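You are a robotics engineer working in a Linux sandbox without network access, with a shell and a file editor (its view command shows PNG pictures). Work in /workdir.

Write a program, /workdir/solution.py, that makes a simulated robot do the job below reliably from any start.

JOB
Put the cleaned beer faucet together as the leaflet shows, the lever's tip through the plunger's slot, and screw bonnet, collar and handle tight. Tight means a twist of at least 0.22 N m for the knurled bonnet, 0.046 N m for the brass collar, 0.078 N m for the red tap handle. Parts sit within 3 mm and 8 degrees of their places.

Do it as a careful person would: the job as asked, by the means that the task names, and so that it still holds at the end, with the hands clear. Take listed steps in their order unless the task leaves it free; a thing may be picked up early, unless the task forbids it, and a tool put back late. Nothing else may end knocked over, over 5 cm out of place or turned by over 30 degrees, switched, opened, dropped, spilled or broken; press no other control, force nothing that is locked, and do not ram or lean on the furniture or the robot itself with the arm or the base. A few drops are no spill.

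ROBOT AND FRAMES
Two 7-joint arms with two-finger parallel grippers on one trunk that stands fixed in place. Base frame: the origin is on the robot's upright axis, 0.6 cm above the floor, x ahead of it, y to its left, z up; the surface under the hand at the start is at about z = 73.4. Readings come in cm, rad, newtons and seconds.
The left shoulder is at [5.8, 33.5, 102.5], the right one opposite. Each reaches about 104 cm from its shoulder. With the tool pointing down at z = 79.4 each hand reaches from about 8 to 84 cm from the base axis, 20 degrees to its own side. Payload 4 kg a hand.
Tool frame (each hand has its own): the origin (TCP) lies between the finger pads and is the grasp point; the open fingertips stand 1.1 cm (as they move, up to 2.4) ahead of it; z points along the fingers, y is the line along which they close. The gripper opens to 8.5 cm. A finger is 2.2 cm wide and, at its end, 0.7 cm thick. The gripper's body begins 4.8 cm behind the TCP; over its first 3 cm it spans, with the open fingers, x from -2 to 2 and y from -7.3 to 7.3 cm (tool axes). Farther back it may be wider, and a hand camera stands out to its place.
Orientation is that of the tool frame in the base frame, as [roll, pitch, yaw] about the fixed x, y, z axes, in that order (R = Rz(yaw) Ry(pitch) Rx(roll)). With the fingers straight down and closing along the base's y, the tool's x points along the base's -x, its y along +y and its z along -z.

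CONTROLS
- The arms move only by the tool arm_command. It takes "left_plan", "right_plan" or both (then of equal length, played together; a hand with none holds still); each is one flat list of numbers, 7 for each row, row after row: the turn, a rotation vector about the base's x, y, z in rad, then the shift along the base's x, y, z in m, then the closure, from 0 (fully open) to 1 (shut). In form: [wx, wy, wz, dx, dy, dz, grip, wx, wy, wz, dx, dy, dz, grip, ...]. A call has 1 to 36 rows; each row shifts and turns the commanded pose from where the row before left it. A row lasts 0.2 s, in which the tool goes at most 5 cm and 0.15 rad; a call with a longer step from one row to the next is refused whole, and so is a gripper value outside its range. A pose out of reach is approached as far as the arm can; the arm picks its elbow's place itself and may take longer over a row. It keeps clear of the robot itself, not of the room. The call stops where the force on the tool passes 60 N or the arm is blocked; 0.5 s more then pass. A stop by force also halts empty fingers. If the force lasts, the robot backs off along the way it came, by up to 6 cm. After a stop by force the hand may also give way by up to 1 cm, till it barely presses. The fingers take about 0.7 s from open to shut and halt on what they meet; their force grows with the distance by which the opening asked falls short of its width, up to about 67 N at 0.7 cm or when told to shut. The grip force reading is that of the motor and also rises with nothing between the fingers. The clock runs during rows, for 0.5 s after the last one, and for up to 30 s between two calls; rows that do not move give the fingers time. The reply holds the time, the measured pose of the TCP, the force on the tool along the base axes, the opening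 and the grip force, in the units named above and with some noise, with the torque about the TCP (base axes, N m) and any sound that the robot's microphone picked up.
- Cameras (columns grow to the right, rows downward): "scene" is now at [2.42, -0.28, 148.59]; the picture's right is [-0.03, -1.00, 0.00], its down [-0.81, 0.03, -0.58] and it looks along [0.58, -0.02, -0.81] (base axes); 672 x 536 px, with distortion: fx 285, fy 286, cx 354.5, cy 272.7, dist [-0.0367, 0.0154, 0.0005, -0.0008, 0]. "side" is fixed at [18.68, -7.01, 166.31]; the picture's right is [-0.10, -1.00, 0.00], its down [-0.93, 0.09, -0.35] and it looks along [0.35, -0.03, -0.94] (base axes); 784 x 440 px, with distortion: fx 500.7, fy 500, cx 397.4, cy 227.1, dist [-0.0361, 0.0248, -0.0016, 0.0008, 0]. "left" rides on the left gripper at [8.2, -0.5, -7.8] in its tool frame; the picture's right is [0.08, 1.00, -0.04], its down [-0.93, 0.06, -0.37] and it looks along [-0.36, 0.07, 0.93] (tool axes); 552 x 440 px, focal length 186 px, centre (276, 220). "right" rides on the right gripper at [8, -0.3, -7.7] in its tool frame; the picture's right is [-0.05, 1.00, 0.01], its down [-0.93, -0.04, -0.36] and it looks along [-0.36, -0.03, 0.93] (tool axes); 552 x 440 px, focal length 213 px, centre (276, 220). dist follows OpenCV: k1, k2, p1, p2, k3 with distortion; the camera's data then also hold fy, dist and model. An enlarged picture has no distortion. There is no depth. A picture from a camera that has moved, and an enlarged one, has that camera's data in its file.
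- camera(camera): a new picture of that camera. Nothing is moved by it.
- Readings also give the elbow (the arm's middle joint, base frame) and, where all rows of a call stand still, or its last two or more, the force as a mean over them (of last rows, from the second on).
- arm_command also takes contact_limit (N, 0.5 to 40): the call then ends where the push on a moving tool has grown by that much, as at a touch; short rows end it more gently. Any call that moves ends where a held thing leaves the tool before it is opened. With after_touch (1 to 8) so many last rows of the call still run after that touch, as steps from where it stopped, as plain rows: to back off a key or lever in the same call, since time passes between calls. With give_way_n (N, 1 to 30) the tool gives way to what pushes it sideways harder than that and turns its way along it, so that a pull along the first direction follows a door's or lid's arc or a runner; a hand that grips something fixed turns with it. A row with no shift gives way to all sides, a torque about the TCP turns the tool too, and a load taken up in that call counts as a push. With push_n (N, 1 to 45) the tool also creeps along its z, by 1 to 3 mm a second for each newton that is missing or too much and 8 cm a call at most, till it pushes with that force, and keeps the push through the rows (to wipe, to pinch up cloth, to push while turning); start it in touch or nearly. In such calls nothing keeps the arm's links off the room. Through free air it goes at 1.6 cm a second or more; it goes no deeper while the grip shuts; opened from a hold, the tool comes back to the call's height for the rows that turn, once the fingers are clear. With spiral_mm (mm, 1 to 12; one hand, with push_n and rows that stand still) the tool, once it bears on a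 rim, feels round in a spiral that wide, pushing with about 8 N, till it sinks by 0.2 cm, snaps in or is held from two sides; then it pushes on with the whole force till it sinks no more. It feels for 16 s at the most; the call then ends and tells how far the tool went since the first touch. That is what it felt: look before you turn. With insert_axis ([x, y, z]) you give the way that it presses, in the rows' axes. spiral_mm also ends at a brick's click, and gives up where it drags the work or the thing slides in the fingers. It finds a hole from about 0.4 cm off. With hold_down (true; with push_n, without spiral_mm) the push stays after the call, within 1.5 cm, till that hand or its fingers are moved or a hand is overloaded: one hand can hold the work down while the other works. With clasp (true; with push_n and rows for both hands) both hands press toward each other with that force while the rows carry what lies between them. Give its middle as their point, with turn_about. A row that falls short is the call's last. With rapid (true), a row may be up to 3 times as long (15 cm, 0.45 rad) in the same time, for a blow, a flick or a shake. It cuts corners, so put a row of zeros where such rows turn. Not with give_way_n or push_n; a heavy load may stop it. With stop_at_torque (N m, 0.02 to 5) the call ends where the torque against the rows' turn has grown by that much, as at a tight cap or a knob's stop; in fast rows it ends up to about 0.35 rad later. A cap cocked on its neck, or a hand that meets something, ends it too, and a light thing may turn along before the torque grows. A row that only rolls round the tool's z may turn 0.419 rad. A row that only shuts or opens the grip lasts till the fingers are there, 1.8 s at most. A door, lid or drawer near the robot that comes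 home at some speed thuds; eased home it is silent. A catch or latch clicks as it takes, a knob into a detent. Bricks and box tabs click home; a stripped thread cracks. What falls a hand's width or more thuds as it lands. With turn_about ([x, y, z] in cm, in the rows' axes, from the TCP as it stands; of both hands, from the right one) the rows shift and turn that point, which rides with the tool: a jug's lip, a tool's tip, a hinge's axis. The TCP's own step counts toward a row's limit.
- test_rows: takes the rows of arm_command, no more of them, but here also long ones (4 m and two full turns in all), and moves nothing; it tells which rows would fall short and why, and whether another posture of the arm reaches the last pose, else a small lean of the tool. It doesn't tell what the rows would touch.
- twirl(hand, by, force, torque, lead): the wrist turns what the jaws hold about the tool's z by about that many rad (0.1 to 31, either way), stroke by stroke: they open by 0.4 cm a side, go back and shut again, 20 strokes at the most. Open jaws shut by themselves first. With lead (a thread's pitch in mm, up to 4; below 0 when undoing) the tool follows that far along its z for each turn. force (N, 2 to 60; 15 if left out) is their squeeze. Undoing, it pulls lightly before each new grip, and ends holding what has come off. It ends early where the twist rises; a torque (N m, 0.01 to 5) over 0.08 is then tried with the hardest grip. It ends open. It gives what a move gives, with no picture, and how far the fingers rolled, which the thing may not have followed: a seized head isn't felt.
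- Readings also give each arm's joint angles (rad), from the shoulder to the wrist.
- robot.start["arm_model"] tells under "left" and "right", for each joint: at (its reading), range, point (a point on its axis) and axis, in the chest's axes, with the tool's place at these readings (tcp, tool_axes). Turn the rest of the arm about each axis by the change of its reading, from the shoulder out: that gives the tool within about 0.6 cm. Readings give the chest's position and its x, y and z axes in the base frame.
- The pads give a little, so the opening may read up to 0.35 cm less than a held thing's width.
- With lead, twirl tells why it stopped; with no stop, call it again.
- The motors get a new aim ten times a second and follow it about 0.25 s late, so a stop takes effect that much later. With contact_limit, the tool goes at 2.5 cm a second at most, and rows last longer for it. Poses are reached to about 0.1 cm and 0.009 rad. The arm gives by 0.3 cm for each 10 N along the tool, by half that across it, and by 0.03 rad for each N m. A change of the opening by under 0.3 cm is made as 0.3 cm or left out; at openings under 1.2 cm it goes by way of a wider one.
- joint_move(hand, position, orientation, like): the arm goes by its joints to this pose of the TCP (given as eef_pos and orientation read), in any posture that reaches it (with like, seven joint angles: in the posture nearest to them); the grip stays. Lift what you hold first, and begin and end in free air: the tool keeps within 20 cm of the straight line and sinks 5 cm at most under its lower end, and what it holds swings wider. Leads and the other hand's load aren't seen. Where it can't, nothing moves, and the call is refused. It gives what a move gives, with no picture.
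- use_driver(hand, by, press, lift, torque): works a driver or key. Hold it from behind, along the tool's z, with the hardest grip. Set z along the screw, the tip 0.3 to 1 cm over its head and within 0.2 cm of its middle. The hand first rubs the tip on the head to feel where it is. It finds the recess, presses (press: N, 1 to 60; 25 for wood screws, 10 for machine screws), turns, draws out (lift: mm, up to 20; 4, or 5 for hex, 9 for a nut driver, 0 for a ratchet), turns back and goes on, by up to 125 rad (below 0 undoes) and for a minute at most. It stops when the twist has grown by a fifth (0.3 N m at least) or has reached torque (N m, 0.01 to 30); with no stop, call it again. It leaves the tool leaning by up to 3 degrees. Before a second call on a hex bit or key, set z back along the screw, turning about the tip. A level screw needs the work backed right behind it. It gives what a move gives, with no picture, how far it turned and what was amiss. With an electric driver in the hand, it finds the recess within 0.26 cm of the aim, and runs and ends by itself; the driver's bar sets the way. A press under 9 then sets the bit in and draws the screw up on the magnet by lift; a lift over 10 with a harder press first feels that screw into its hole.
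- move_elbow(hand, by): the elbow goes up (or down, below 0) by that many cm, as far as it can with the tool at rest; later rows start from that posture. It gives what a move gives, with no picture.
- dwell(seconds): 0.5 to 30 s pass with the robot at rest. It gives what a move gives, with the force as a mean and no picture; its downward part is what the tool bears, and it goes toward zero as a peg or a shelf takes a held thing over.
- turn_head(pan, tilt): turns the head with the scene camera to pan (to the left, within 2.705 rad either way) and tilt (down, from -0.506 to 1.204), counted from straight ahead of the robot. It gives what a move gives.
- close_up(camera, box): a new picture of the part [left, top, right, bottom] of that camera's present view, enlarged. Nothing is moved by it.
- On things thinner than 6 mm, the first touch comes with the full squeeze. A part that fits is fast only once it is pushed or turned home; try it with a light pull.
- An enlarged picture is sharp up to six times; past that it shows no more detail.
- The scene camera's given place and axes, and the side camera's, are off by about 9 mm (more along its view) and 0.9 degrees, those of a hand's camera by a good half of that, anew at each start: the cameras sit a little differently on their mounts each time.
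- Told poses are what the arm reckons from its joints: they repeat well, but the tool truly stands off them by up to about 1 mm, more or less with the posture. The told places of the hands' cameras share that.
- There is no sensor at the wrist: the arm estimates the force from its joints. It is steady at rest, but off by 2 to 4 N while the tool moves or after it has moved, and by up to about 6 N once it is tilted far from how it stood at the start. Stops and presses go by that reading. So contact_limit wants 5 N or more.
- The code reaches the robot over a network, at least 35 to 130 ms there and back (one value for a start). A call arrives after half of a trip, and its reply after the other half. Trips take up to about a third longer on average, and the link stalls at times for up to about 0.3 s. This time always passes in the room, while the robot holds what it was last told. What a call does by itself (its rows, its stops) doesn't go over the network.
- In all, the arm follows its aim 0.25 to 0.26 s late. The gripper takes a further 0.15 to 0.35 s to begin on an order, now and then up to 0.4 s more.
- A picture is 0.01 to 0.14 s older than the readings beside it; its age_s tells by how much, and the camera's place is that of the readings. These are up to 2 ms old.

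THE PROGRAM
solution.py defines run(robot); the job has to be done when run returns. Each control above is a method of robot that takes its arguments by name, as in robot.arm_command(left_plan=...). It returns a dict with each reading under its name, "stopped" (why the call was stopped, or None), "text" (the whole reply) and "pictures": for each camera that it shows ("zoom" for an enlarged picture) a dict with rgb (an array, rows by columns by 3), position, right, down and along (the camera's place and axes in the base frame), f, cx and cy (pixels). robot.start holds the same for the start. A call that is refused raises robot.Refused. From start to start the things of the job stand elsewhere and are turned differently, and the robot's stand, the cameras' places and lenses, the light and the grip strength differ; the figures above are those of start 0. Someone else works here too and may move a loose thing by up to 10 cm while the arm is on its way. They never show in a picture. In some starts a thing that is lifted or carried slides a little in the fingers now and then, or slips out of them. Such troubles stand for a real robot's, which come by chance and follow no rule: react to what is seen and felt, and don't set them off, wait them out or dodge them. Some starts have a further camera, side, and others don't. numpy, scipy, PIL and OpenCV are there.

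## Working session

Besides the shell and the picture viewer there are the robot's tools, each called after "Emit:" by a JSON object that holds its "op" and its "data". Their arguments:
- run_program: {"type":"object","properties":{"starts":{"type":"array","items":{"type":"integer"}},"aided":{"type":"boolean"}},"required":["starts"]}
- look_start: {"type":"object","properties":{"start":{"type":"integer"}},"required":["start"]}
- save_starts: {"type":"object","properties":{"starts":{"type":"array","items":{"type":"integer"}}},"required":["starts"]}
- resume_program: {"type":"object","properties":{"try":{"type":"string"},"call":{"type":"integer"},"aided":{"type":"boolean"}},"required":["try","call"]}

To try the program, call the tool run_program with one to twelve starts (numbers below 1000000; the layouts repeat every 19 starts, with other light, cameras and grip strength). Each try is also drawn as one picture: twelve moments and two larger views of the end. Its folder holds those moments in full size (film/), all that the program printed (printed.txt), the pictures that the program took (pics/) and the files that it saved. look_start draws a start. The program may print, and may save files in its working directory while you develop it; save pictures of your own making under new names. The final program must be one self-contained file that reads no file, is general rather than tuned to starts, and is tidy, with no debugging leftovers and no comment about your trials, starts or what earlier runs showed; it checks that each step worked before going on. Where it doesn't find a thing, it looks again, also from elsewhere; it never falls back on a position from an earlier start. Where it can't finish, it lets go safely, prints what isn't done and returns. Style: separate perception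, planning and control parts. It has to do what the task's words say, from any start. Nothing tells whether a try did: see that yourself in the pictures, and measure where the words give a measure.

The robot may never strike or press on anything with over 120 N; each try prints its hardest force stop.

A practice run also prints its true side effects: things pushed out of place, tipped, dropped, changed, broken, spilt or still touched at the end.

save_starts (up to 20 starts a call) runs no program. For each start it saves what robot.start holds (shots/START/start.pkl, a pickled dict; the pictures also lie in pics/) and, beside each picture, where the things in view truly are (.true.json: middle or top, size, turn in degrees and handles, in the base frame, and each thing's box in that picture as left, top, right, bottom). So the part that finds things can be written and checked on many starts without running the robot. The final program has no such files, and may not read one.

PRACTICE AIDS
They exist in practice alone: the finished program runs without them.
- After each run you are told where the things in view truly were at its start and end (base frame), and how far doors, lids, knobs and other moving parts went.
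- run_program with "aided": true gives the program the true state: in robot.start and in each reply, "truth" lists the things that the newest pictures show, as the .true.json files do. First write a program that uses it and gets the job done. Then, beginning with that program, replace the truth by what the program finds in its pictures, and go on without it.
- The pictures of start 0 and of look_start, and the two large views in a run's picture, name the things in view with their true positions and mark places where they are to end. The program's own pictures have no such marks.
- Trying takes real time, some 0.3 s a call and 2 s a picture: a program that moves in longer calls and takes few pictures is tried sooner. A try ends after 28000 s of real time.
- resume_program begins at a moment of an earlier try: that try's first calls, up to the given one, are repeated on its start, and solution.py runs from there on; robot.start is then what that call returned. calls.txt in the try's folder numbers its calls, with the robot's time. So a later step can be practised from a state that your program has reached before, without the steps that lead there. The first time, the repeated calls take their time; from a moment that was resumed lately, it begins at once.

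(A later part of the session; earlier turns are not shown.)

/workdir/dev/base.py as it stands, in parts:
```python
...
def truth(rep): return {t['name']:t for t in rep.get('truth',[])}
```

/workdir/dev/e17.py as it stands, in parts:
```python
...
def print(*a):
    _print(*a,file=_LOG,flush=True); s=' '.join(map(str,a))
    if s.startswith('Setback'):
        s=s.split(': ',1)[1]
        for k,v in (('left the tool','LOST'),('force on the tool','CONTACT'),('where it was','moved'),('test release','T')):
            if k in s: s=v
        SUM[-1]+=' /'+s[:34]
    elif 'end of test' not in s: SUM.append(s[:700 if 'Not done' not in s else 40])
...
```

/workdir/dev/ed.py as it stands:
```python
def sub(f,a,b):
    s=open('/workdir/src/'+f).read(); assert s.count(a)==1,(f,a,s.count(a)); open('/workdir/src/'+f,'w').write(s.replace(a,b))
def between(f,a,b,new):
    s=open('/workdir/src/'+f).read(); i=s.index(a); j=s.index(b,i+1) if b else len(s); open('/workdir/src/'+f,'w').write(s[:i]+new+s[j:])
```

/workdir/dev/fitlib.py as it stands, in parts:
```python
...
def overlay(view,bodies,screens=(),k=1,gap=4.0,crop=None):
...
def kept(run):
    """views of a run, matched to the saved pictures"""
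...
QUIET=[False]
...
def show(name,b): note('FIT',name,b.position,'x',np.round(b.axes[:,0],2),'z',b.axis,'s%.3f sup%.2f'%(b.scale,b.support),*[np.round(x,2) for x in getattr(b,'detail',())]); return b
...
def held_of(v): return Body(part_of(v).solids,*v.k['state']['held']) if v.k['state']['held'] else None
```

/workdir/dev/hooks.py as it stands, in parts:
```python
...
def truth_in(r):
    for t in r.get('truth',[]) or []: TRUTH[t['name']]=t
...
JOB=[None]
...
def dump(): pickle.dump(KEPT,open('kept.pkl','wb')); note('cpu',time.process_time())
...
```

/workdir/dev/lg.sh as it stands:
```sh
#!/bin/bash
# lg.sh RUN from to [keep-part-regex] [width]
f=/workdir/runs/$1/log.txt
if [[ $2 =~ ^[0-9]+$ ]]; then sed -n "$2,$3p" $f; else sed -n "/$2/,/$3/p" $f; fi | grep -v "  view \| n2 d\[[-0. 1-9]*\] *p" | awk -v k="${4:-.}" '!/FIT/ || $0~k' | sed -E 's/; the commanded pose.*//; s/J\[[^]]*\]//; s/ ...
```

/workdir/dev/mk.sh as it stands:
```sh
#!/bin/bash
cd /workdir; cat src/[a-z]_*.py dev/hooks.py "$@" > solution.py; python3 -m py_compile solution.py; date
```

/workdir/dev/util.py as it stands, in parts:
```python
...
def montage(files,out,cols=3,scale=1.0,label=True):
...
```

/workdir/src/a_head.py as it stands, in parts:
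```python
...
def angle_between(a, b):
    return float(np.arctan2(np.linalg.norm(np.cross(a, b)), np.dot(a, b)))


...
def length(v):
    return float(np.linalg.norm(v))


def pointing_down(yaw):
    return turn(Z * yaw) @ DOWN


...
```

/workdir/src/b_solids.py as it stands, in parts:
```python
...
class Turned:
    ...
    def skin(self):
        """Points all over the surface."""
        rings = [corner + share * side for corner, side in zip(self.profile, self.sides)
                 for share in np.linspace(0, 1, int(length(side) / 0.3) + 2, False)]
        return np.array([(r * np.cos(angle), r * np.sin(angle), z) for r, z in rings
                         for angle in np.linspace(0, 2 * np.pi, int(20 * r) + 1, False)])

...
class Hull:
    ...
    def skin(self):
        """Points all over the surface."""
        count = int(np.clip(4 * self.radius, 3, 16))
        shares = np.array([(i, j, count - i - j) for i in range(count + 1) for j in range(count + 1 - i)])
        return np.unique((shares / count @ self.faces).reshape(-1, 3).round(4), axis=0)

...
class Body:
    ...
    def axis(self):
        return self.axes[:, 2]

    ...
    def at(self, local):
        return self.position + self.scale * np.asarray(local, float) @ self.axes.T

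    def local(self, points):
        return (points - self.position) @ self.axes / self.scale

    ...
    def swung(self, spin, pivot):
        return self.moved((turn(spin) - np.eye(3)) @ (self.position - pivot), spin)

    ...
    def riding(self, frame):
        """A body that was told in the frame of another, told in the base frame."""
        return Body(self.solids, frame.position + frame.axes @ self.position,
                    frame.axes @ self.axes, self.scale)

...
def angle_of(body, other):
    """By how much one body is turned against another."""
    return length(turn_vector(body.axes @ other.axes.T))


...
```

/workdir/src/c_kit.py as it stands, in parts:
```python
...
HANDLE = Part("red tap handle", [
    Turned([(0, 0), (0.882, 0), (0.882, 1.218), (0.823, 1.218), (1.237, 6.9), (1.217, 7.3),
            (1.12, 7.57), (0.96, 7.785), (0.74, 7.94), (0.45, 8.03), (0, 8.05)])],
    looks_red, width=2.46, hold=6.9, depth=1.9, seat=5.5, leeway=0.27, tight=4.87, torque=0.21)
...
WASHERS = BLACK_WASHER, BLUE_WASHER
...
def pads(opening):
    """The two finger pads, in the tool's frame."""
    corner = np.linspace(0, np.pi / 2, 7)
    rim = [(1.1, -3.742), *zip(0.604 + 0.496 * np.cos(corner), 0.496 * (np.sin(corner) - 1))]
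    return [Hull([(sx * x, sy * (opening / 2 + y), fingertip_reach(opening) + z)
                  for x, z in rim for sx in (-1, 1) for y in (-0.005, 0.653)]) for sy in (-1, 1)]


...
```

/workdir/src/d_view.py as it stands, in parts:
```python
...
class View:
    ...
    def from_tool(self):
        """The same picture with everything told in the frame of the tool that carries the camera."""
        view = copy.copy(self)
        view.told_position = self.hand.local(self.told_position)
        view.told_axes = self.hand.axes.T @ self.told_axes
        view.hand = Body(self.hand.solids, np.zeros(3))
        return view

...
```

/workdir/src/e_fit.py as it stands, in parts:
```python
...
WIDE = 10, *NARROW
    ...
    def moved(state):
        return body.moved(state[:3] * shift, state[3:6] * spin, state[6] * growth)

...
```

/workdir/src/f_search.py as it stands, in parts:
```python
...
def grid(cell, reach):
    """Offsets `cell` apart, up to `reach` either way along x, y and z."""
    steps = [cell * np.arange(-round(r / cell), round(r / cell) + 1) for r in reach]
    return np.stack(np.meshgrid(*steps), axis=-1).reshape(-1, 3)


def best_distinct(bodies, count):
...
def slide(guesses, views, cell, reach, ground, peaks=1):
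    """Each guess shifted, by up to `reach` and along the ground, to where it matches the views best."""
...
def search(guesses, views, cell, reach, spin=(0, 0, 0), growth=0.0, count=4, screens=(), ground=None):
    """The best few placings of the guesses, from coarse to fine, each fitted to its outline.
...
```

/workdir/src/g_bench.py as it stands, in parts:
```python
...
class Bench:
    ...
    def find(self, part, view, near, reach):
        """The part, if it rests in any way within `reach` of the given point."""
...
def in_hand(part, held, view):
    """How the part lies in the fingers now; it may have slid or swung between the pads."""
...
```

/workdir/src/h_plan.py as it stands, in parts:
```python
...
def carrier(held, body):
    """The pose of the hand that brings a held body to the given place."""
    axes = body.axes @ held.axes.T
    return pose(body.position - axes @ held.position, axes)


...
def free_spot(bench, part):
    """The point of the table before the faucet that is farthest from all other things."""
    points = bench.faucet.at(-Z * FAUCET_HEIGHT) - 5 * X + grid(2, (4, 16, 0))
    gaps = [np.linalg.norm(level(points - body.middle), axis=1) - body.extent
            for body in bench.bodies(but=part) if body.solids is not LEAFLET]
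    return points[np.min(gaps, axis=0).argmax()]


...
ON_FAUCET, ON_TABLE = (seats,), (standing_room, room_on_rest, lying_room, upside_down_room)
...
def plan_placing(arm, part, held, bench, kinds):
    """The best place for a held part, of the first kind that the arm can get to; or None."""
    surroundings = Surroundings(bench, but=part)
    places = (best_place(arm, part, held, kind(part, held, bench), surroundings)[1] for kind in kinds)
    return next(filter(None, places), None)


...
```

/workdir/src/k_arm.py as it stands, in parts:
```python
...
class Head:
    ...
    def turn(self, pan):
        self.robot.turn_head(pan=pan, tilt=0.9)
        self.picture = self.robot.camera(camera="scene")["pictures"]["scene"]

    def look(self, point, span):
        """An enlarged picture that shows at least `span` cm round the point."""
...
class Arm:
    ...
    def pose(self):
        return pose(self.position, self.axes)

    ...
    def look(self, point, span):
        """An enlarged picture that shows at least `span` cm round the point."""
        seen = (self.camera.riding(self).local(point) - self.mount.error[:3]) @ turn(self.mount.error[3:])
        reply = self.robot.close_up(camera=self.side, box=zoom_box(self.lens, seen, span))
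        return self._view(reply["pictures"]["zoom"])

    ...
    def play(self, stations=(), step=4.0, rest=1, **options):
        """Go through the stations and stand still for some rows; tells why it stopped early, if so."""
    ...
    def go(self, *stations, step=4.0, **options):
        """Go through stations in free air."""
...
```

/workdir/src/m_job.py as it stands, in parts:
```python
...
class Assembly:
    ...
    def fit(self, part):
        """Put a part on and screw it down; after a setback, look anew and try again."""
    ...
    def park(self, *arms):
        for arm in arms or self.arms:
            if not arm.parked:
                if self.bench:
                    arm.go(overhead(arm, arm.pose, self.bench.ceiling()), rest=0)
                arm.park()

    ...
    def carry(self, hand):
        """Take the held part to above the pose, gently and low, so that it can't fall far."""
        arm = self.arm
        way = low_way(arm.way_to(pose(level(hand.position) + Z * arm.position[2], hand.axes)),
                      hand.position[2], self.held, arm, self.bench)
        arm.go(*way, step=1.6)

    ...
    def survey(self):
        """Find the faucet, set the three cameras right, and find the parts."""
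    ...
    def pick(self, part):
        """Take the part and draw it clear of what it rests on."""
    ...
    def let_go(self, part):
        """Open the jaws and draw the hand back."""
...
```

View /workdir/tmp/a.png

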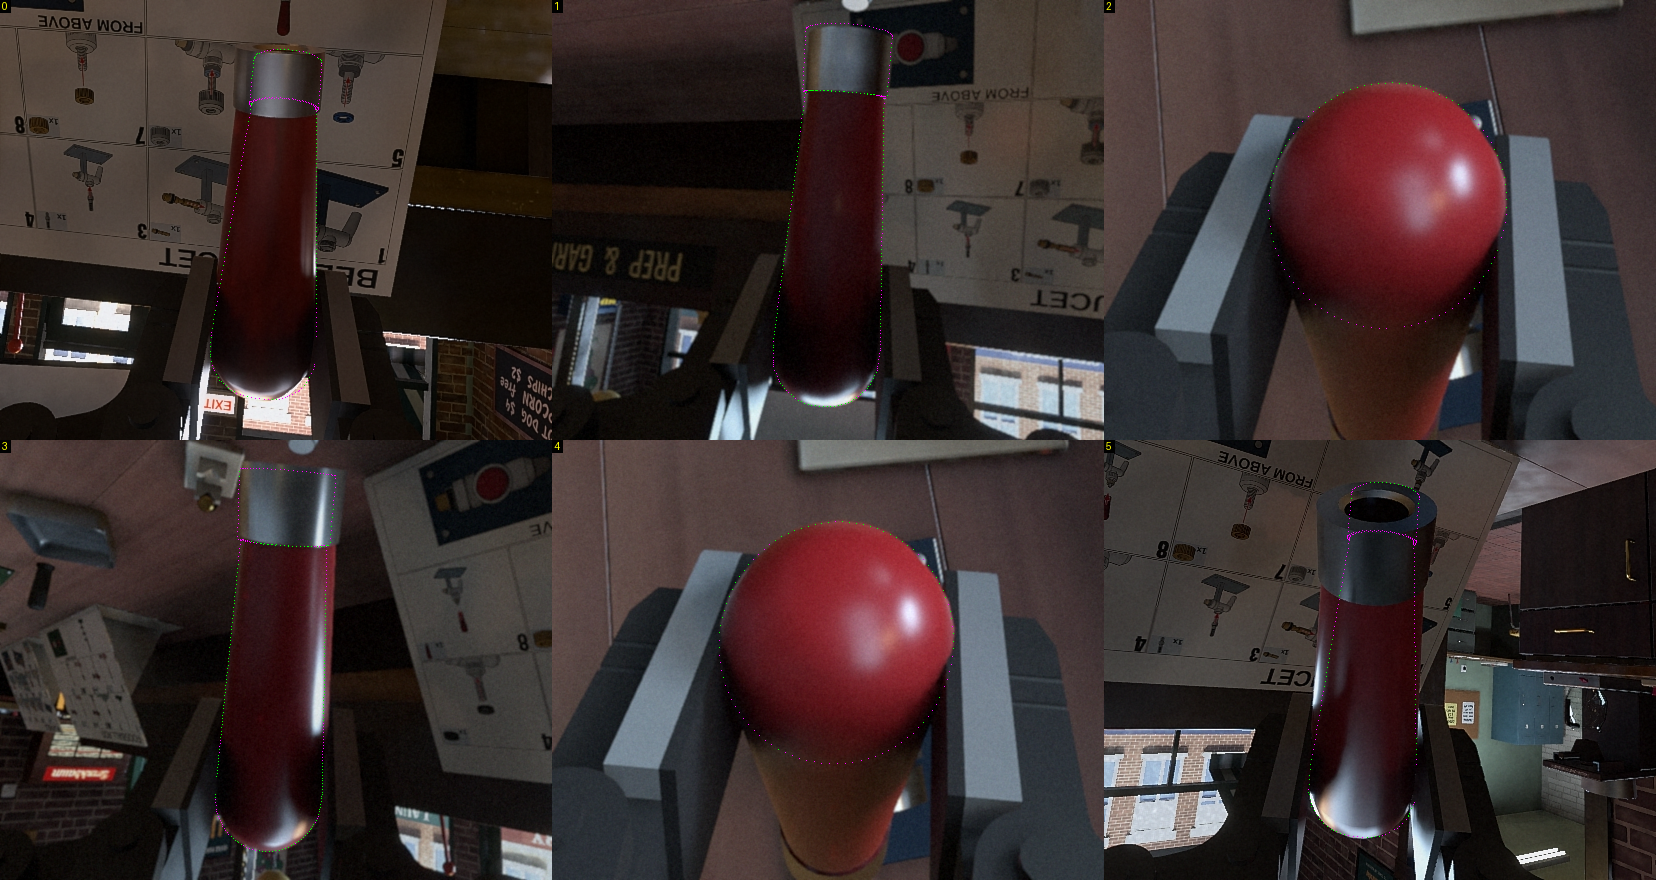

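```bash
cd /workdir && dev/lg.sh 034_start137 3138 3212 "handle|held" 175 | sed -E 's/lean\[[-0. ]*\] //; s/ g0\.[0-9]//; s/^ \[[0-9.]+\]//' | uniq
```

```text
 r n9 d[-0.03 -0.16 -3.66] cl10 p[52.54 -20.81 77.79] lean[0.55 -0.04] yaw-1.63 f[1.4 2.7 -1.2] w3.67 
 r n4 d[0. 0. 0.] {'push_n': 4} p[52.78 -20.33 77.19] lean[0.55 -0.03] yaw-1.63 f[1.6 3. -0.3] w3.67 g1.0 
 r n4 d[0. 0. 0.] {'push_n': 4} p[52.8 -20.28 77.27] lean[0.55 -0.03] yaw-1.63 f[-1.6 2.8 6.6] w2.59 g22.7 
 TRUE handle ([52.9, -17.3, 75.8], 0.0, 87, [73.7, 77.8])
 r n4 d[0. 0. 1.2] cl20 p[52.75 -20.17 78.19] lean[0.56 -0.03] yaw-1.63 f[1. 4.5 -1.5] w2.59 g22.2 
 r n2 d[0.05 -0.11 0.28] cl20 p[52.85 -20.3 78.48] lean[0.54 -0.04] yaw-1.64 f[1.6 3. -1.7] w2.59 g21.7 
## insert handle cpu 3329
 r n36 d[6.84 15.95 18.46] p[59.65 -4.35 96.92] lean[-0.31 -0.88] yaw-0.34 f[2.8 3.5 -1.6] w2.59 g22.9 
 r n3 d[0. 0. 2.9] p[59.63 -4.31 99.84] lean[-0.32 -0.88] yaw-0.34 f[2.8 5.8 -0.3] w2.59 g22.5 
 r n3 d[1.35 3.77 -1.] p[60.97 -0.57 98.79] lean[-0.31 -0.88] yaw-0.34 f[3. 6.6 -1.2] w2.59 g22.5 
 FIT held was [5.29 0.04 5.17] z [-0.80 -0.00 -0.59] sup0.00 
 FIT held same [5.30 0.04 5.19] z [-0.80 -0.00 -0.58] sup0.19 
 FIT held other [6.39 0.03 2.98] z [-0.96 -0.00 -0.27] sup0.42 
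 TRUE handle ([61.3, -0.7, 95.7], 125.0, 18, [91.1, 100.4])
 FIT handle [59.70 -0.08 91.86] z [0.32 -0.12 0.93] sup0.00 ERR[-0.19 0.09 0.2]
Setback with the handle: it can't be put on as it is held.
## recover handle cpu 3330
 r n19 d[-8.21 -19.22 -0.04] p[52.76 -19.78 98.82] lean[0.21 -0.00] yaw-1.64 f[1.9 5.7 -2.9] w2.59 g23.0 
 r n7 d[0. 0. -20.3] cl15 p[52.79 -19.8 78.5] lean[0.21 -0.00] yaw-1.63 f[1.6 3.8 -2.6] w2.59 g22.3 
 r n11 d[0. 0. -2.] cl7 p[52.81 -19.82 77.25] lean[0.21 -0.00] yaw-1.63 f[0.8 2.2 -0.6] w2.59 g22.7 stopped in row 9 (right hand): CONTACT
 r n3 d[0. 0. 0.] p[52.81 -19.82 77.25] lean[0.21 -0.00] yaw-1.63 f[1. 2.4 -1.5] w3.67 
 r n4 d[0.03 -0. 4.2] p[52.82 -19.75 81.41] lean[0.21 -0.00] yaw-1.63 f[2.6 2.9 0.9] w3.67 
## pick handle cpu 3330
 plan handle seats 3.33 right [0.73 -0.05 0. -4.78] proper_holds 2.62
 r n31 d[-0.13 -0.64 11.62] p[52.85 -20.52 93.05] lean[0.72 -0.05] yaw-4.79 f[0.8 3.3 -0.4] w3.67 
 FIT handle [53.29 -12.78 75.49] z [-0.08 -0.99 0.05] sup0.62 0.62 0.55 ERR[-0.05 0.13 -0.09]
 FIT handle [53.33 -12.79 75.50] z [-0.08 -0.99 0.06] sup0.57 0.57 0.54 ERR[-0.02 0.13 -0.]
 r n4 d[-0.03 0.12 -11.72] cl12 p[52.75 -20.41 81.31] lean[0.73 -0.05] yaw-4.79 f[2.3 3.3 -0.9] w3.67 
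 FIT handle [53.31 -12.93 75.67] z [-0.07 -0.99 0.05] sup0.56 0.56 0.64 ERR[0. -0.02 0.12]
 FIT handle [53.39 -12.47 75.50] z [-0.07 -0.99 0.06] sup0.50 0.5 0.72 ERR[0.06 0.44 -0.01]
 r n10 d[0.08 -0.35 -3.76] cl10 p[52.88 -20.75 77.58] lean[0.73 -0.05] yaw-4.78 f[0.7 3.1 -0.1] w3.67 
 r n4 d[0. 0. 0.] {'push_n': 4} p[52.91 -20.26 77.08] lean[0.72 -0.05] yaw-4.78 f[1.8 2.2 3.2] w3.67 
 r n4 d[0. 0. 0.] {'push_n': 4} p[52.92 -20.17 77.16] lean[0.72 -0.05] yaw-4.79 f[3. 0.9 6.1] w2.59 g22.5 
 TRUE handle ([53.0, -17.1, 75.8], 2.0, 87, [73.7, 77.9])
 r n4 d[0. 0. 1.2] cl20 p[52.9 -20.03 77.98] lean[0.72 -0.05] yaw-4.79 f[2.5 4.3 -2.4] w2.59 g22.5 
 r n2 d[0.02 -0.14 0.38] cl20 p[52.9 -20.19 78.35] lean[0.73 -0.05] yaw-4.78 f[2.5 3.3 -1.] w2.59 g22.4 
## insert handle cpu 3332
 r n36 d[4.73 18.75 15.99] p[57.7 -1.45 94.34] lean[0.73 -0.24] yaw-2.03 f[2.4 4.6 -2.6] w2.57 g22.4 
 r n6 d[0.23 0.89 5.54] p[57.93 -0.62 99.92] lean[0.73 -0.25] yaw-1.91 f[1.5 4.9 -0.2] w2.57 g22.4 
 r n3 d[3.78 -1.32 -1.] p[61.71 -1.92 98.89] lean[0.73 -0.25] yaw-1.91 f[2.4 3.1 -1.1] w2.57 g22.0 
 FIT held was [-4.52 0.02 5.94] z [0.70 -0.00 -0.70] sup0.00 
 FIT held same [-4.51 0.02 5.94] z [0.71 -0.00 -0.70] sup0.13 
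 FIT held other [-4.28 0.02 5.98] z [0.70 -0.00 -0.70] sup0.41 
 TRUE handle ([61.5, -2.0, 96.1], -147.0, 26, [91.4, 100.8])
 FIT handle [62.10 -0.83 91.62] z [0.00 0.00 1.] sup0.00 ERR[0.61 1.18 -0.18]
 r n2 d[-0.07 -0.18 -2.09] cl12 p[61.65 -2.07 96.84] lean[0.73 -0.25] yaw-1.91 f[1.7 1.9 -1.8] w2.57 g22.5 
 r n6 d[0. 0. -1.] cl8 p[61.6 -1.98 95.75] lean[0.73 -0.25] yaw-1.91 f[0.6 3.4 -1.8] w2.57 g21.9 
 at [0.01 -0.01 -0.26]
 r n3 d[0. 0. 0.] p[61.6 -1.98 95.76] lean[0.73 -0.25] yaw-1.91 f[0.4 3.5 -1.4] w3.65 heard: thud
 r n4 d[0.05 -0.02 4.16] p[61.69 -2. 99.96] lean[0.73 -0.25] yaw-1.91 f[0.6 2.1 -0.7] w3.65 
 TRUE handle ([59.3, -25.9, 75.8], 151.0, 87, [73.8, 77.8])
```

```bash
cd /workdir && for r in 034_start136 034_start139 034_start140 $(ls runs | grep -E "^02[2-9]"); do awk -v r=$r '/^    view /{v=$2} /^## /{t=$0} /FIT held was/{w=$0; sub(/.*was /,"",w); sub(/ x .*/,"",w)} /FIT held other/{ if (t~/handle/) {s=$NF; getline; tr=$0; sub(/.*\], -?[0-9.]+, /,"",tr); sub(/,.*/,"",tr); getline; e=$0; sub(/.*ERR/,"",e); print r, NR, "view",v,w,s,"true tilt",tr,e}}' runs/$r/log.txt; done | tr -s ' '; cat > dev/t21.py <<'EOF'
exec(open('/workdir/dev/fitlib.py').read())
QUIET[0]=True; ims=[]
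for r,ns in (('034_start130',[148]),('034_start137',[687,692,737,742,868])):
    V=kept(r)
    for n in ns:
        v=V[n]; h=held_of(v); t=v.truth[HANDLE.name]; c=v.hand.local(np.array(t['centre']))
        cands=[h.swung(Y*a,h.at(Z*6.9)) for a in np.linspace(-1.2,1.2,241)]
        g=min(cands,key=lambda b:length(b.at(Z*HANDLE.height/2)-c)+3*abs(angle_between(b.riding(v.hand).axis,Z)-np.radians(t['tilt'])))
        d=c-g.at(Z*HANDLE.height/2); g=g.moved(d*[1,0,1]); tv=v.from_tool()
        f=fit(g,[tv],(0.06,0.04,0.06),(0.01,0.02,0.01),spreads=WIDE); f2=fit(g,[tv],0.1,0.04,spreads=(16,)+WIDE)
        print(n,'off',d.round(2),'sup %.2f %.2f'%(f.support,f2.support),'axis',h.axis.round(2),f2.axis.round(3),'grip',h.at(Z*6.9).round(2),f2.at(Z*6.9).round(2))
        ims.append(overlay(v,[f2.riding(v.hand)]))
montage(ims,'/workdir/tmp/a.png',cols=3,scale=1)
EOF
OMP_NUM_THREADS=1 python3 dev/t21.py; grep -n -B0 "" runs/034_start137/calls.txt | wc -l; sed -n 3120,3134p runs/034_start137/log.txt | cut -c1-60 | grep "\[[0-9.]*\] [lr]"
```

```text
034_start136 1218 view 214 [4.729 0.01 5.839] sup0.49 true tilt 5 [-0.12 0.17 0.1 ]
034_start139 1418 view 282 [0.104 0. 7.578] sup0.78 true tilt 0 [ 0.05 0.05 -0.1 ]
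034_start140 959 view 158 [-3.87 0.002 5.642] sup0.78 true tilt 2 [ 0.07 -0.01 0.02]
026_start101 418 view 65 [0.026 0.012 7.654] sup0.60 true tilt 0 [-0.09 0.04 0.06]
026_start102 440 view 66 [0.007 0.004 7.011] sup0.66 true tilt 1 [-0.1 0. -0.1]
026_start104 671 view 96 [-0.546 0.002 7.636] sup0.59 true tilt 0 [ 0.01 -0.07 -0.06]
026_start105 445 view 66 [-0.05 -0.036 7. ] sup0.71 true tilt 0 [-0.08 -0.03 0.1 ]
026_start106 468 view 66 [-2.027 0.008 7.457] sup0.65 true tilt 1 [-0.05 0.05 0.1 ]
027_start109 1146 view 172 [-0.011 -0.012 7.503] sup0.64 true tilt 1 [-0.02 -0.09 0.03]
148 off [-0.11 -0.11  0.18] sup 0.35 0.36 axis [-0.82  0.   -0.57] [-0.992  0.001 -0.129] grip [-0.46  0.    1.25] [-0.57 -0.05  1.38]
687 off [-0.   -0.05  0.34] sup 0.39 0.50 axis [-0.81 -0.01 -0.59] [-0.953 -0.01  -0.304] grip [-0.65  0.    0.82] [-0.75 -0.04  1.23]
692 off [ 0.14 -0.14  0.13] sup 0.19 0.37 axis [ 0.71 -0.   -0.71] [ 0.944  0.006 -0.329] grip [ 0.68 -0.    0.72] [ 0.84 -0.04  0.8 ]
737 off [-0.16  0.03  0.21] sup 0.32 0.35 axis [-0.77 -0.   -0.64] [-0.996 -0.01  -0.085] grip [-0.5   0.    0.95] [-0.73 -0.01  1.06]
742 off [ 0.21 -0.12  0.15] sup 0.29 0.45 axis [ 0.7   0.   -0.71] [ 0.924  0.015 -0.381] grip [0.6  0.   0.74] [ 0.78 -0.01  0.82]
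868 off [-0.04 -0.25  0.09] sup 0.21 0.24 axis [-0.82 -0.   -0.58] [-0.986  0.     0.168] grip [-0.62  0.    1.24] [-0.65 -0.03  1.35]
1672
  [4852.1] l n36 d[-14.08 -28.56  14.97]  p[ 54.96 -12.76  9
  [4853.4] l n4 d[-1.92 -3.89 -0.  ]  p[ 53.02 -16.58  94.03
  [4860.4] l n5 d[  0.     0.   -15.54] {'contact_limit': 15
  [4863.1] l n11 d[ 0.  0. -2.] {'contact_limit': 7} p[ 53. 
  [4864.7] l n3 d[0. 0. 0.]  p[ 53.   -16.66  77.02] lean[-0
  [4866.0] l n4 d[0.04 0.01 4.2 ]  p[ 53.04 -16.68  81.27] l
  [4867.4] l n3 d[-0.   -0.02 11.78]  p[ 53.06 -16.67  92.97
  [4872.2] l n21 d[-13.04  74.68   7.  ]  p[ 40.03  57.95 10
  [4875.5] r n13 d[12.71 37.58 -6.85]  p[ 52.45 -20.38  93.2
  [4881.2] r n4 d[  0.07  -0.21 -11.69] {'contact_limit': 12
```

```bash
cd /workdir && cat > dev/e18.py <<'EOF'
# Which hold keeps a handle steady that was picked up lying (practice only)
def run(robot):
    try:
        truth_in(robot.start); job=Assembly(robot); JOB[0]=job; job.survey(); b=job.bench
        job.pick(HANDLE); arm=job.arm; spot_=free_spot(b,HANDLE)
        R=turn(X*-0.8*arm.sign)@pointing_down(1.57*arm.sign)
        place=job.held.riding(pose(spot_+Y*3*arm.sign,R)); place=place.moved(Z*(b.table+0.1-place.skin[:,2].min())); hand=carrier(job.held,place)
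        job.carry(hand.moved(1.5*Z)); arm.go(hand,step=1); job.let_go(HANDLE)
        def tilt(): arm.look(arm.position,9); return TRUTH[HANDLE.name]['tilt']
        for hold,width,squeeze in ((6.9,2.46,.5),(6.9,2.46,.8),(5.5,2.42,.8),(4.2,2.25,.8),(4.2,2.25,.5),(5.5,2.42,.5),(3.0,2.08,.8)):
            for k,v in dict(hold=hold,width=width,squeeze=squeeze).items(): object.__setattr__(HANDLE,k,v)
            try:
                job.park(); c=np.array(TRUTH[HANDLE.name]['centre']); b.parts[HANDLE]=b.find(HANDLE,job.head.look(c,9),c,5); job.grasps=[]
                job.pick(HANDLE); arm=job.arm; back=arm.aim; t0=tilt(); arm.play(rest=25); t1=tilt()
                seat=plan_placing(arm,HANDLE,job.held,b,ON_FAUCET); t2=t3=None
                if seat:
                    hand=carrier(job.held,seat.moved(4*Z)); job.carry(hand); arm.go(hand); t2=tilt(); arm.play(rest=35); t3=tilt()
                    e=np.round(job.held.riding(arm).at(Z*HANDLE.height/2)-TRUTH[HANDLE.name]['centre'],2)
                    job.carry(back.moved(2*Z))
                print(hold,squeeze,'axis',np.round(job.held.axis,2),'w',arm.width,'tilts',t0,t1,t2,t3,e if seat else '')
                arm.play([back.moved(2*Z),back.moved(-1.1*Z)],step=1,contact_limit=10); job.let_go(HANDLE)
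            except Setback as why: print(hold,squeeze,str(why)[:90]); job.let_go(HANDLE)
    except Exception: print(traceback.format_exc()[-700:])
    finally: dump()
EOF
dev/mk.sh dev/e18.py
```

```text
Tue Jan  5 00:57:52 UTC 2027
```

Emit:
{"op": "run_program", "data": {"starts": [137,130,136], "aided": true}}

```text
start 137: the program ran to its end; ended at 598 s after 227 calls; force stops 0; side effects: none; picture: runs/035_start137/film.png
truly, at the start (base frame, cm): valve plunger middle [69.9, -23.8, 77.2], turned -65.0 degrees; ball lever middle [70.4, 10.3, 79.1], turned -99.0 degrees; black ball washer middle [64.4, 11.3, 76.8], turned 113.0 degrees; blue friction washer middle [65.4, 16.9, 76.7], turned 84.0 degrees; knurled bonnet middle [64.9, 23.1, 76.7], turned -153.0 degrees; brass collar middle [71.5, 14.3, 76.0], turned -95.0 degrees; red tap handle middle [71.9, 23.6, 79.8], turned 175.0 degrees; plunger rest middle [69.4, -22.9, 75.8], turned -65.0 degrees; white spacer middle [51.3, -44.8, 76.4], turned -83.0 degrees
truly, at the end (base frame, cm): valve plunger middle [69.9, -23.8, 77.2], turned -65.0 degrees; ball lever middle [70.4, 10.3, 79.1], turned -99.0 degrees; black ball washer middle [64.4, 11.3, 76.8], turned 113.0 degrees; blue friction washer middle [65.4, 16.9, 76.7], turned 84.0 degrees; knurled bonnet middle [64.9, 23.1, 76.7], turned -153.0 degrees; brass collar middle [71.5, 14.3, 76.0], turned -95.0 degrees; red tap handle middle [53.1, -17.6, 75.8], turned -178.0 degrees; plunger rest middle [69.4, -22.9, 75.8], turned -65.0 degrees; rubber bumper middle [45.1, -62.9, 75.6], turned -95.0 degrees; white spacer middle [50.9, -55.1, 76.4], turned -85.0 degrees; white spacer middle [51.3, -44.8, 76.4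], turned -83.0 degrees; rubber bumper middle [53.0, -63.6, 75.6], turned -95.0 degrees; scrap tray middle [62.7, -46.2, 75.9], turned -67.0 degrees; black rod grip middle [63.0, -64.4, 78.2], turned -95.0 degrees; drying board middle [68.3, 16.6, 76.1], turned -99.0 degrees; red player middle [42.0, -89.1, 75.6], turned -95.0 degrees
6.9 0.5 axis [-0.82  0.   -0.57] w 2.64 tilts 87 87 14 14 [0.52 0.19 0.02]
6.9 0.8 axis [-0.82 -0.   -0.57] w 2.59 tilts 87 87 17 17 [ 0.7   0.4  -0.11]
5.5 0.8 axis [-0.83 -0.   -0.56] w 2.47 tilts 87 87 17 17 [ 0.45  0.56 -0.01]
4.2 0.8 axis [-0.83 -0.01 -0.55] w 2.23 tilts 87 87 18 18 [-0.11 -0.01 -0.15]
4.2 0.5 axis [-0.83  0.   -0.56] w 2.28 tilts 87 87 17 17 [ 0.2   0.18 -0.02]
5.5 0.5 axis [-0.82  0.   -0.58] w 2.47 tilts 87 87 13 13 [ 0.29  0.21 -0.01]
3.0 0.8 axis [-0.83 -0.   -0.56] w 2.09 tilts 87 87 0 0 [-0.09 -0.03 -0.  ]

start 130: the program ran to its end; ended at 568 s after 225 calls; force stops 0; side effects: none; picture: runs/035_start130/film.png
truly, at the start (base frame, cm): valve plunger middle [63.1, -37.9, 76.9], turned -98.0 degrees; ball lever middle [73.1, -3.3, 78.4], turned 7.0 degrees; black ball washer middle [67.9, -3.4, 76.5], turned -69.0 degrees; blue friction washer middle [66.3, 1.6, 76.4], turned -52.0 degrees; knurled bonnet middle [63.3, 6.9, 76.4], turned 166.0 degrees; brass collar middle [70.1, 3.8, 75.8], turned -73.0 degrees; red tap handle middle [70.3, 9.8, 79.3], turned -43.0 degrees; plunger rest middle [63.2, -37.0, 75.6], turned -98.0 degrees; faucet leaflet middle [81.3, -36.0, 86.8], turned -101.0 degrees; white spacer middle [33.6, -62.2, 76.4], turned -145.0 degrees
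truly, at the end (base frame, cm): valve plunger middle [63.1, -37.9, 76.9], turned -98.0 degrees; ball lever middle [73.1, -3.3, 78.4], turned 7.0 degrees; black ball washer middle [67.9, -3.4, 76.5], turned -69.0 degrees; blue friction washer middle [66.3, 1.6, 76.4], turned -52.0 degrees; knurled bonnet middle [63.3, 6.9, 76.4], turned 166.0 degrees; brass collar middle [70.1, 3.8, 75.8], turned -73.0 degrees; red tap handle middle [50.3, -7.1, 75.6], turned -2.0 degrees; drying board middle [68.8, 2.5, 75.8], turned -71.0 degrees; plunger rest middle [63.2, -37.0, 75.6], turned -98.0 degrees; faucet leaflet middle [81.3, -36.0, 86.8], turned -101.0 degrees
6.9 0.5 axis [-0.82  0.01 -0.57] w 2.4 tilts 87 87 10 10 [-0.06 -0.38 -0.11]
6.9 0.8 axis [-0.82  0.   -0.57] w 2.4 tilts 87 87 9 9 [-0.02 -0.39 -0.11]
5.5 0.8 axis [-0.82 -0.01 -0.57] w 2.28 tilts 87 87 10 10 [ 0.02 -0.33 -0.03]
4.2 0.8 axis [-0.82 -0.   -0.57] w 2.12 tilts 87 87 13 13 [-0.05 -0.13 -0.07]
4.2 0.5 axis [-0.82 -0.   -0.57] w 2.12 tilts 87 87 13 13 [-0.03 -0.07 -0.07]
5.5 0.5 axis [-0.82 -0.   -0.57] w 2.32 tilts 87 87 12 12 [-0.1  -0.41 -0.05]
3.0 0.8 axis [-0.82  0.   -0.57] w 1.96 tilts 87 87 1 1 [-0.03  0.05  0.03]

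start 136: the program ran to its end; ended at 569 s after 227 calls; force stops 0; side effects: none; picture: runs/035_start136/film.png
truly, at the start (base frame, cm): valve plunger middle [61.1, -45.6, 75.9], turned -107.0 degrees; ball lever middle [58.6, -14.3, 77.7], turned -136.0 degrees; black ball washer middle [54.7, -10.2, 75.5], turned -136.0 degrees; blue friction washer middle [58.7, -6.5, 75.4], turned -129.0 degrees; knurled bonnet middle [63.8, -2.8, 75.4], turned -160.0 degrees; brass collar middle [62.5, -8.4, 74.8], turned 60.0 degrees; red tap handle middle [66.6, -6.6, 78.4], turned 49.0 degrees; drying board middle [60.6, -8.4, 74.8], turned -136.0 degrees; plunger rest middle [61.4, -44.7, 74.6], turned -107.0 degrees
truly, at the end (base frame, cm): valve plunger middle [61.1, -45.6, 75.9], turned -107.0 degrees; ball lever middle [58.6, -14.3, 77.7], turned -136.0 degrees; black ball washer middle [54.7, -10.2, 75.5], turned -136.0 degrees; blue friction washer middle [58.7, -6.5, 75.4], turned -129.0 degrees; knurled bonnet middle [63.8, -2.8, 75.4], turned -160.0 degrees; brass collar middle [62.5, -8.4, 74.8], turned 60.0 degrees; red tap handle middle [50.2, -38.4, 74.6], turned 8.0 degrees; plunger rest middle [61.4, -44.7, 74.6], turned -107.0 degrees; drying board middle [60.6, -8.4, 74.8], turned -136.0 degrees; white spacer middle [35.3, -69.1, 75.1], turned -83.0 degrees; scrap tray middle [57.6, -73.4, 74.9], turned -95.0 degrees; faucet leaflet middle [87.3, -24.7, 86.6], turned -119.0 degrees
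6.9 0.5 axis [-0.82 -0.01 -0.57] w 2.44 tilts 87 87 1 1 [-0.01  0.08  0.04]
6.9 0.8 axis [-0.82 -0.   -0.57] w 2.44 tilts 87 87 2 1 [ 0.03  0.12 -0.  ]
5.5 0.8 axis [-0.82 -0.   -0.57] w 2.35 tilts 87 87 0 0 [0.05 0.12 0.02]
4.2 0.8 axis [-0.82 -0.   -0.57] w 2.16 tilts 87 87 0 0 [-0.05  0.13  0.03]
4.2 0.5 axis [-0.82  0.   -0.57] w 2.16 tilts 87 87 1 1 [ 0.04  0.11 -0.03]
5.5 0.5 axis [-0.82 -0.   -0.57] w 2.35 tilts 87 87 1 1 [ 0.05  0.12 -0.01]
3.0 0.8 axis [-0.82 -0.   -0.58] w 1.99 tilts 87 87 0 0 [ 0.02  0.05 -0.02]
```

View /workdir/tmp/a.png

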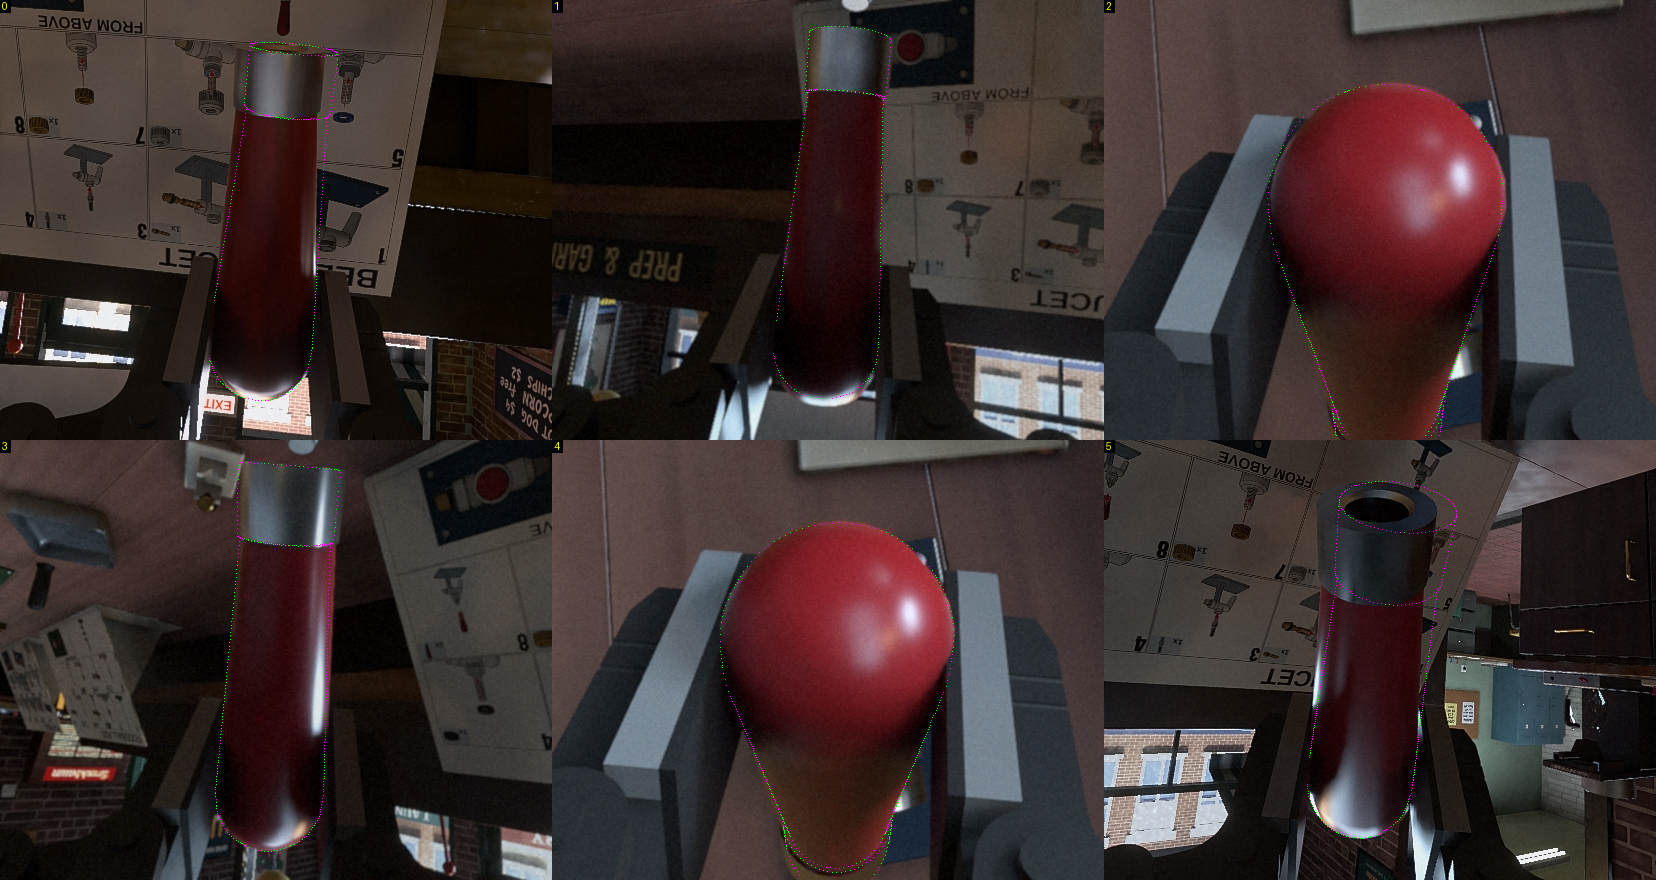

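```bash
cd /workdir && cat > /tmp/e.py <<'EOF'
exec(open('/workdir/dev/ed.py').read())
between('g_bench.py','def in_hand','def slot_turned','''def in_hand(part, held, view):
    """How the part lies in the fingers now; it may have slid or swung between the pads."""
    def merit(body):
        """The support, less what it takes to believe in such a slide: down is likelier than across."""
        shift = (body.at(grip) - pivot) @ axes.T
        return body.support - 0.2 * length(shift[:2]) - 0.06 * abs(shift[2]) - 0.15 * angle_of(body, held) ** 0.5

    axes, view, grip = view.hand.axes, view.from_tool(), Z * part.hold
    pivot, taper = held.at(grip), 0.06 * (part is HANDLE)
    swung = [held.swung(np.cross(Y, held.axis) * askew, pivot).swung(Y * angle, pivot)
             for angle in np.linspace(-1.4, 1.4, 29) for askew in np.unique(np.linspace(-taper, taper, 7))]
    cocked = [held.swung(spin, pivot) for spin in grid(0.1, (0.2, 0.2, 0) if part in WASHERS else (0, 0, 0))]
    guesses = [held, *slide([held], [view], 0.04, (0.25, 0, 0.25), None),
               *best_distinct(slide(cocked, [view], 0.05, (0.25, 0, 1.5), None, peaks=2), 2),
               *search(swung, [view], 0.1, (1.2, 0, 1.8), 0.1 * Y, count=2)]
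    found = [fit(body, [view], (0.06, 0.04, 0.06), (0.01, 0.02, 0.01), spreads=WIDE) for body in guesses]
    show("held was", held); show("held same", found[0]); show("held other", max(found, key=merit))  # DEV
    return max(found, key=merit)


''')
EOF
python3 /tmp/e.py; cat > dev/t21.py <<'EOF'
exec(open('/workdir/dev/fitlib.py').read())
QUIET[0]=True; ims=[]
def test(v):
    h=held_of(v); f=in_hand(HANDLE,h,v); b=f.riding(v.hand); t=v.truth[HANDLE.name]
    print(r,v.number,'sup %.2f'%f.support,'axis',f.axis.round(2),'tilt %.0f'%np.degrees(angle_between(b.axis,Z)),t['tilt'],(b.at(Z*HANDLE.height/2)-t['centre']).round(2))
    ims.append(overlay(v,[b]))
for r,ns in (('034_start130',[148]),('034_start137',[687,692,737,742,868])):
    V=kept(r)
    for n in ns: test(V[n])
for r in ('035_start130','035_start137'):
    for v in [v for v in kept(r) if v.k['state'] and v.k['state']['held'] and v.truth[HANDLE.name]['tilt']<40][:4:2]: test(v)
montage(ims[:9],'/workdir/tmp/a.png',cols=3,scale=.8)
EOF
OMP_NUM_THREADS=1 python3 dev/t21.py
```

```text
034_start130 148 sup 0.74 axis [-0.99  0.04 -0.14] tilt 26 27 [-0.01 -0.01  0.02]
034_start137 687 sup 0.42 axis [-0.96 -0.01 -0.27] tilt 20 18 [-0.21  0.12  0.19]
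034_start137 692 sup 0.41 axis [ 0.71 -0.   -0.71] tilt 0 26 [ 0.58  1.22 -0.18]
034_start137 737 sup 0.54 axis [-1.   -0.02 -0.06] tilt 37 36 [-0.02  0.11  0.12]
034_start137 742 sup 0.43 axis [ 0.7   0.   -0.71] tilt 0 23 [ 0.48  1.08 -0.22]
034_start137 868 sup 0.55 axis [-0.98  0.05  0.19] tilt 46 45 [-0.18  0.    0.  ]
035_start130 25 sup 0.63 axis [-0.92 -0.01 -0.4 ] tilt 11 10 [0.03 0.14 0.03]
035_start130 32 sup 0.68 axis [-0.92  0.   -0.39] tilt 12 9 [0.01 0.14 0.01]
035_start137 25 sup 0.80 axis [-0.95  0.02 -0.32] tilt 16 14 [ 0.19  0.09 -0.03]
035_start137 32 sup 0.65 axis [-0.94 -0.   -0.33] tilt 16 17 [ 0.31  0.22 -0.1 ]
```

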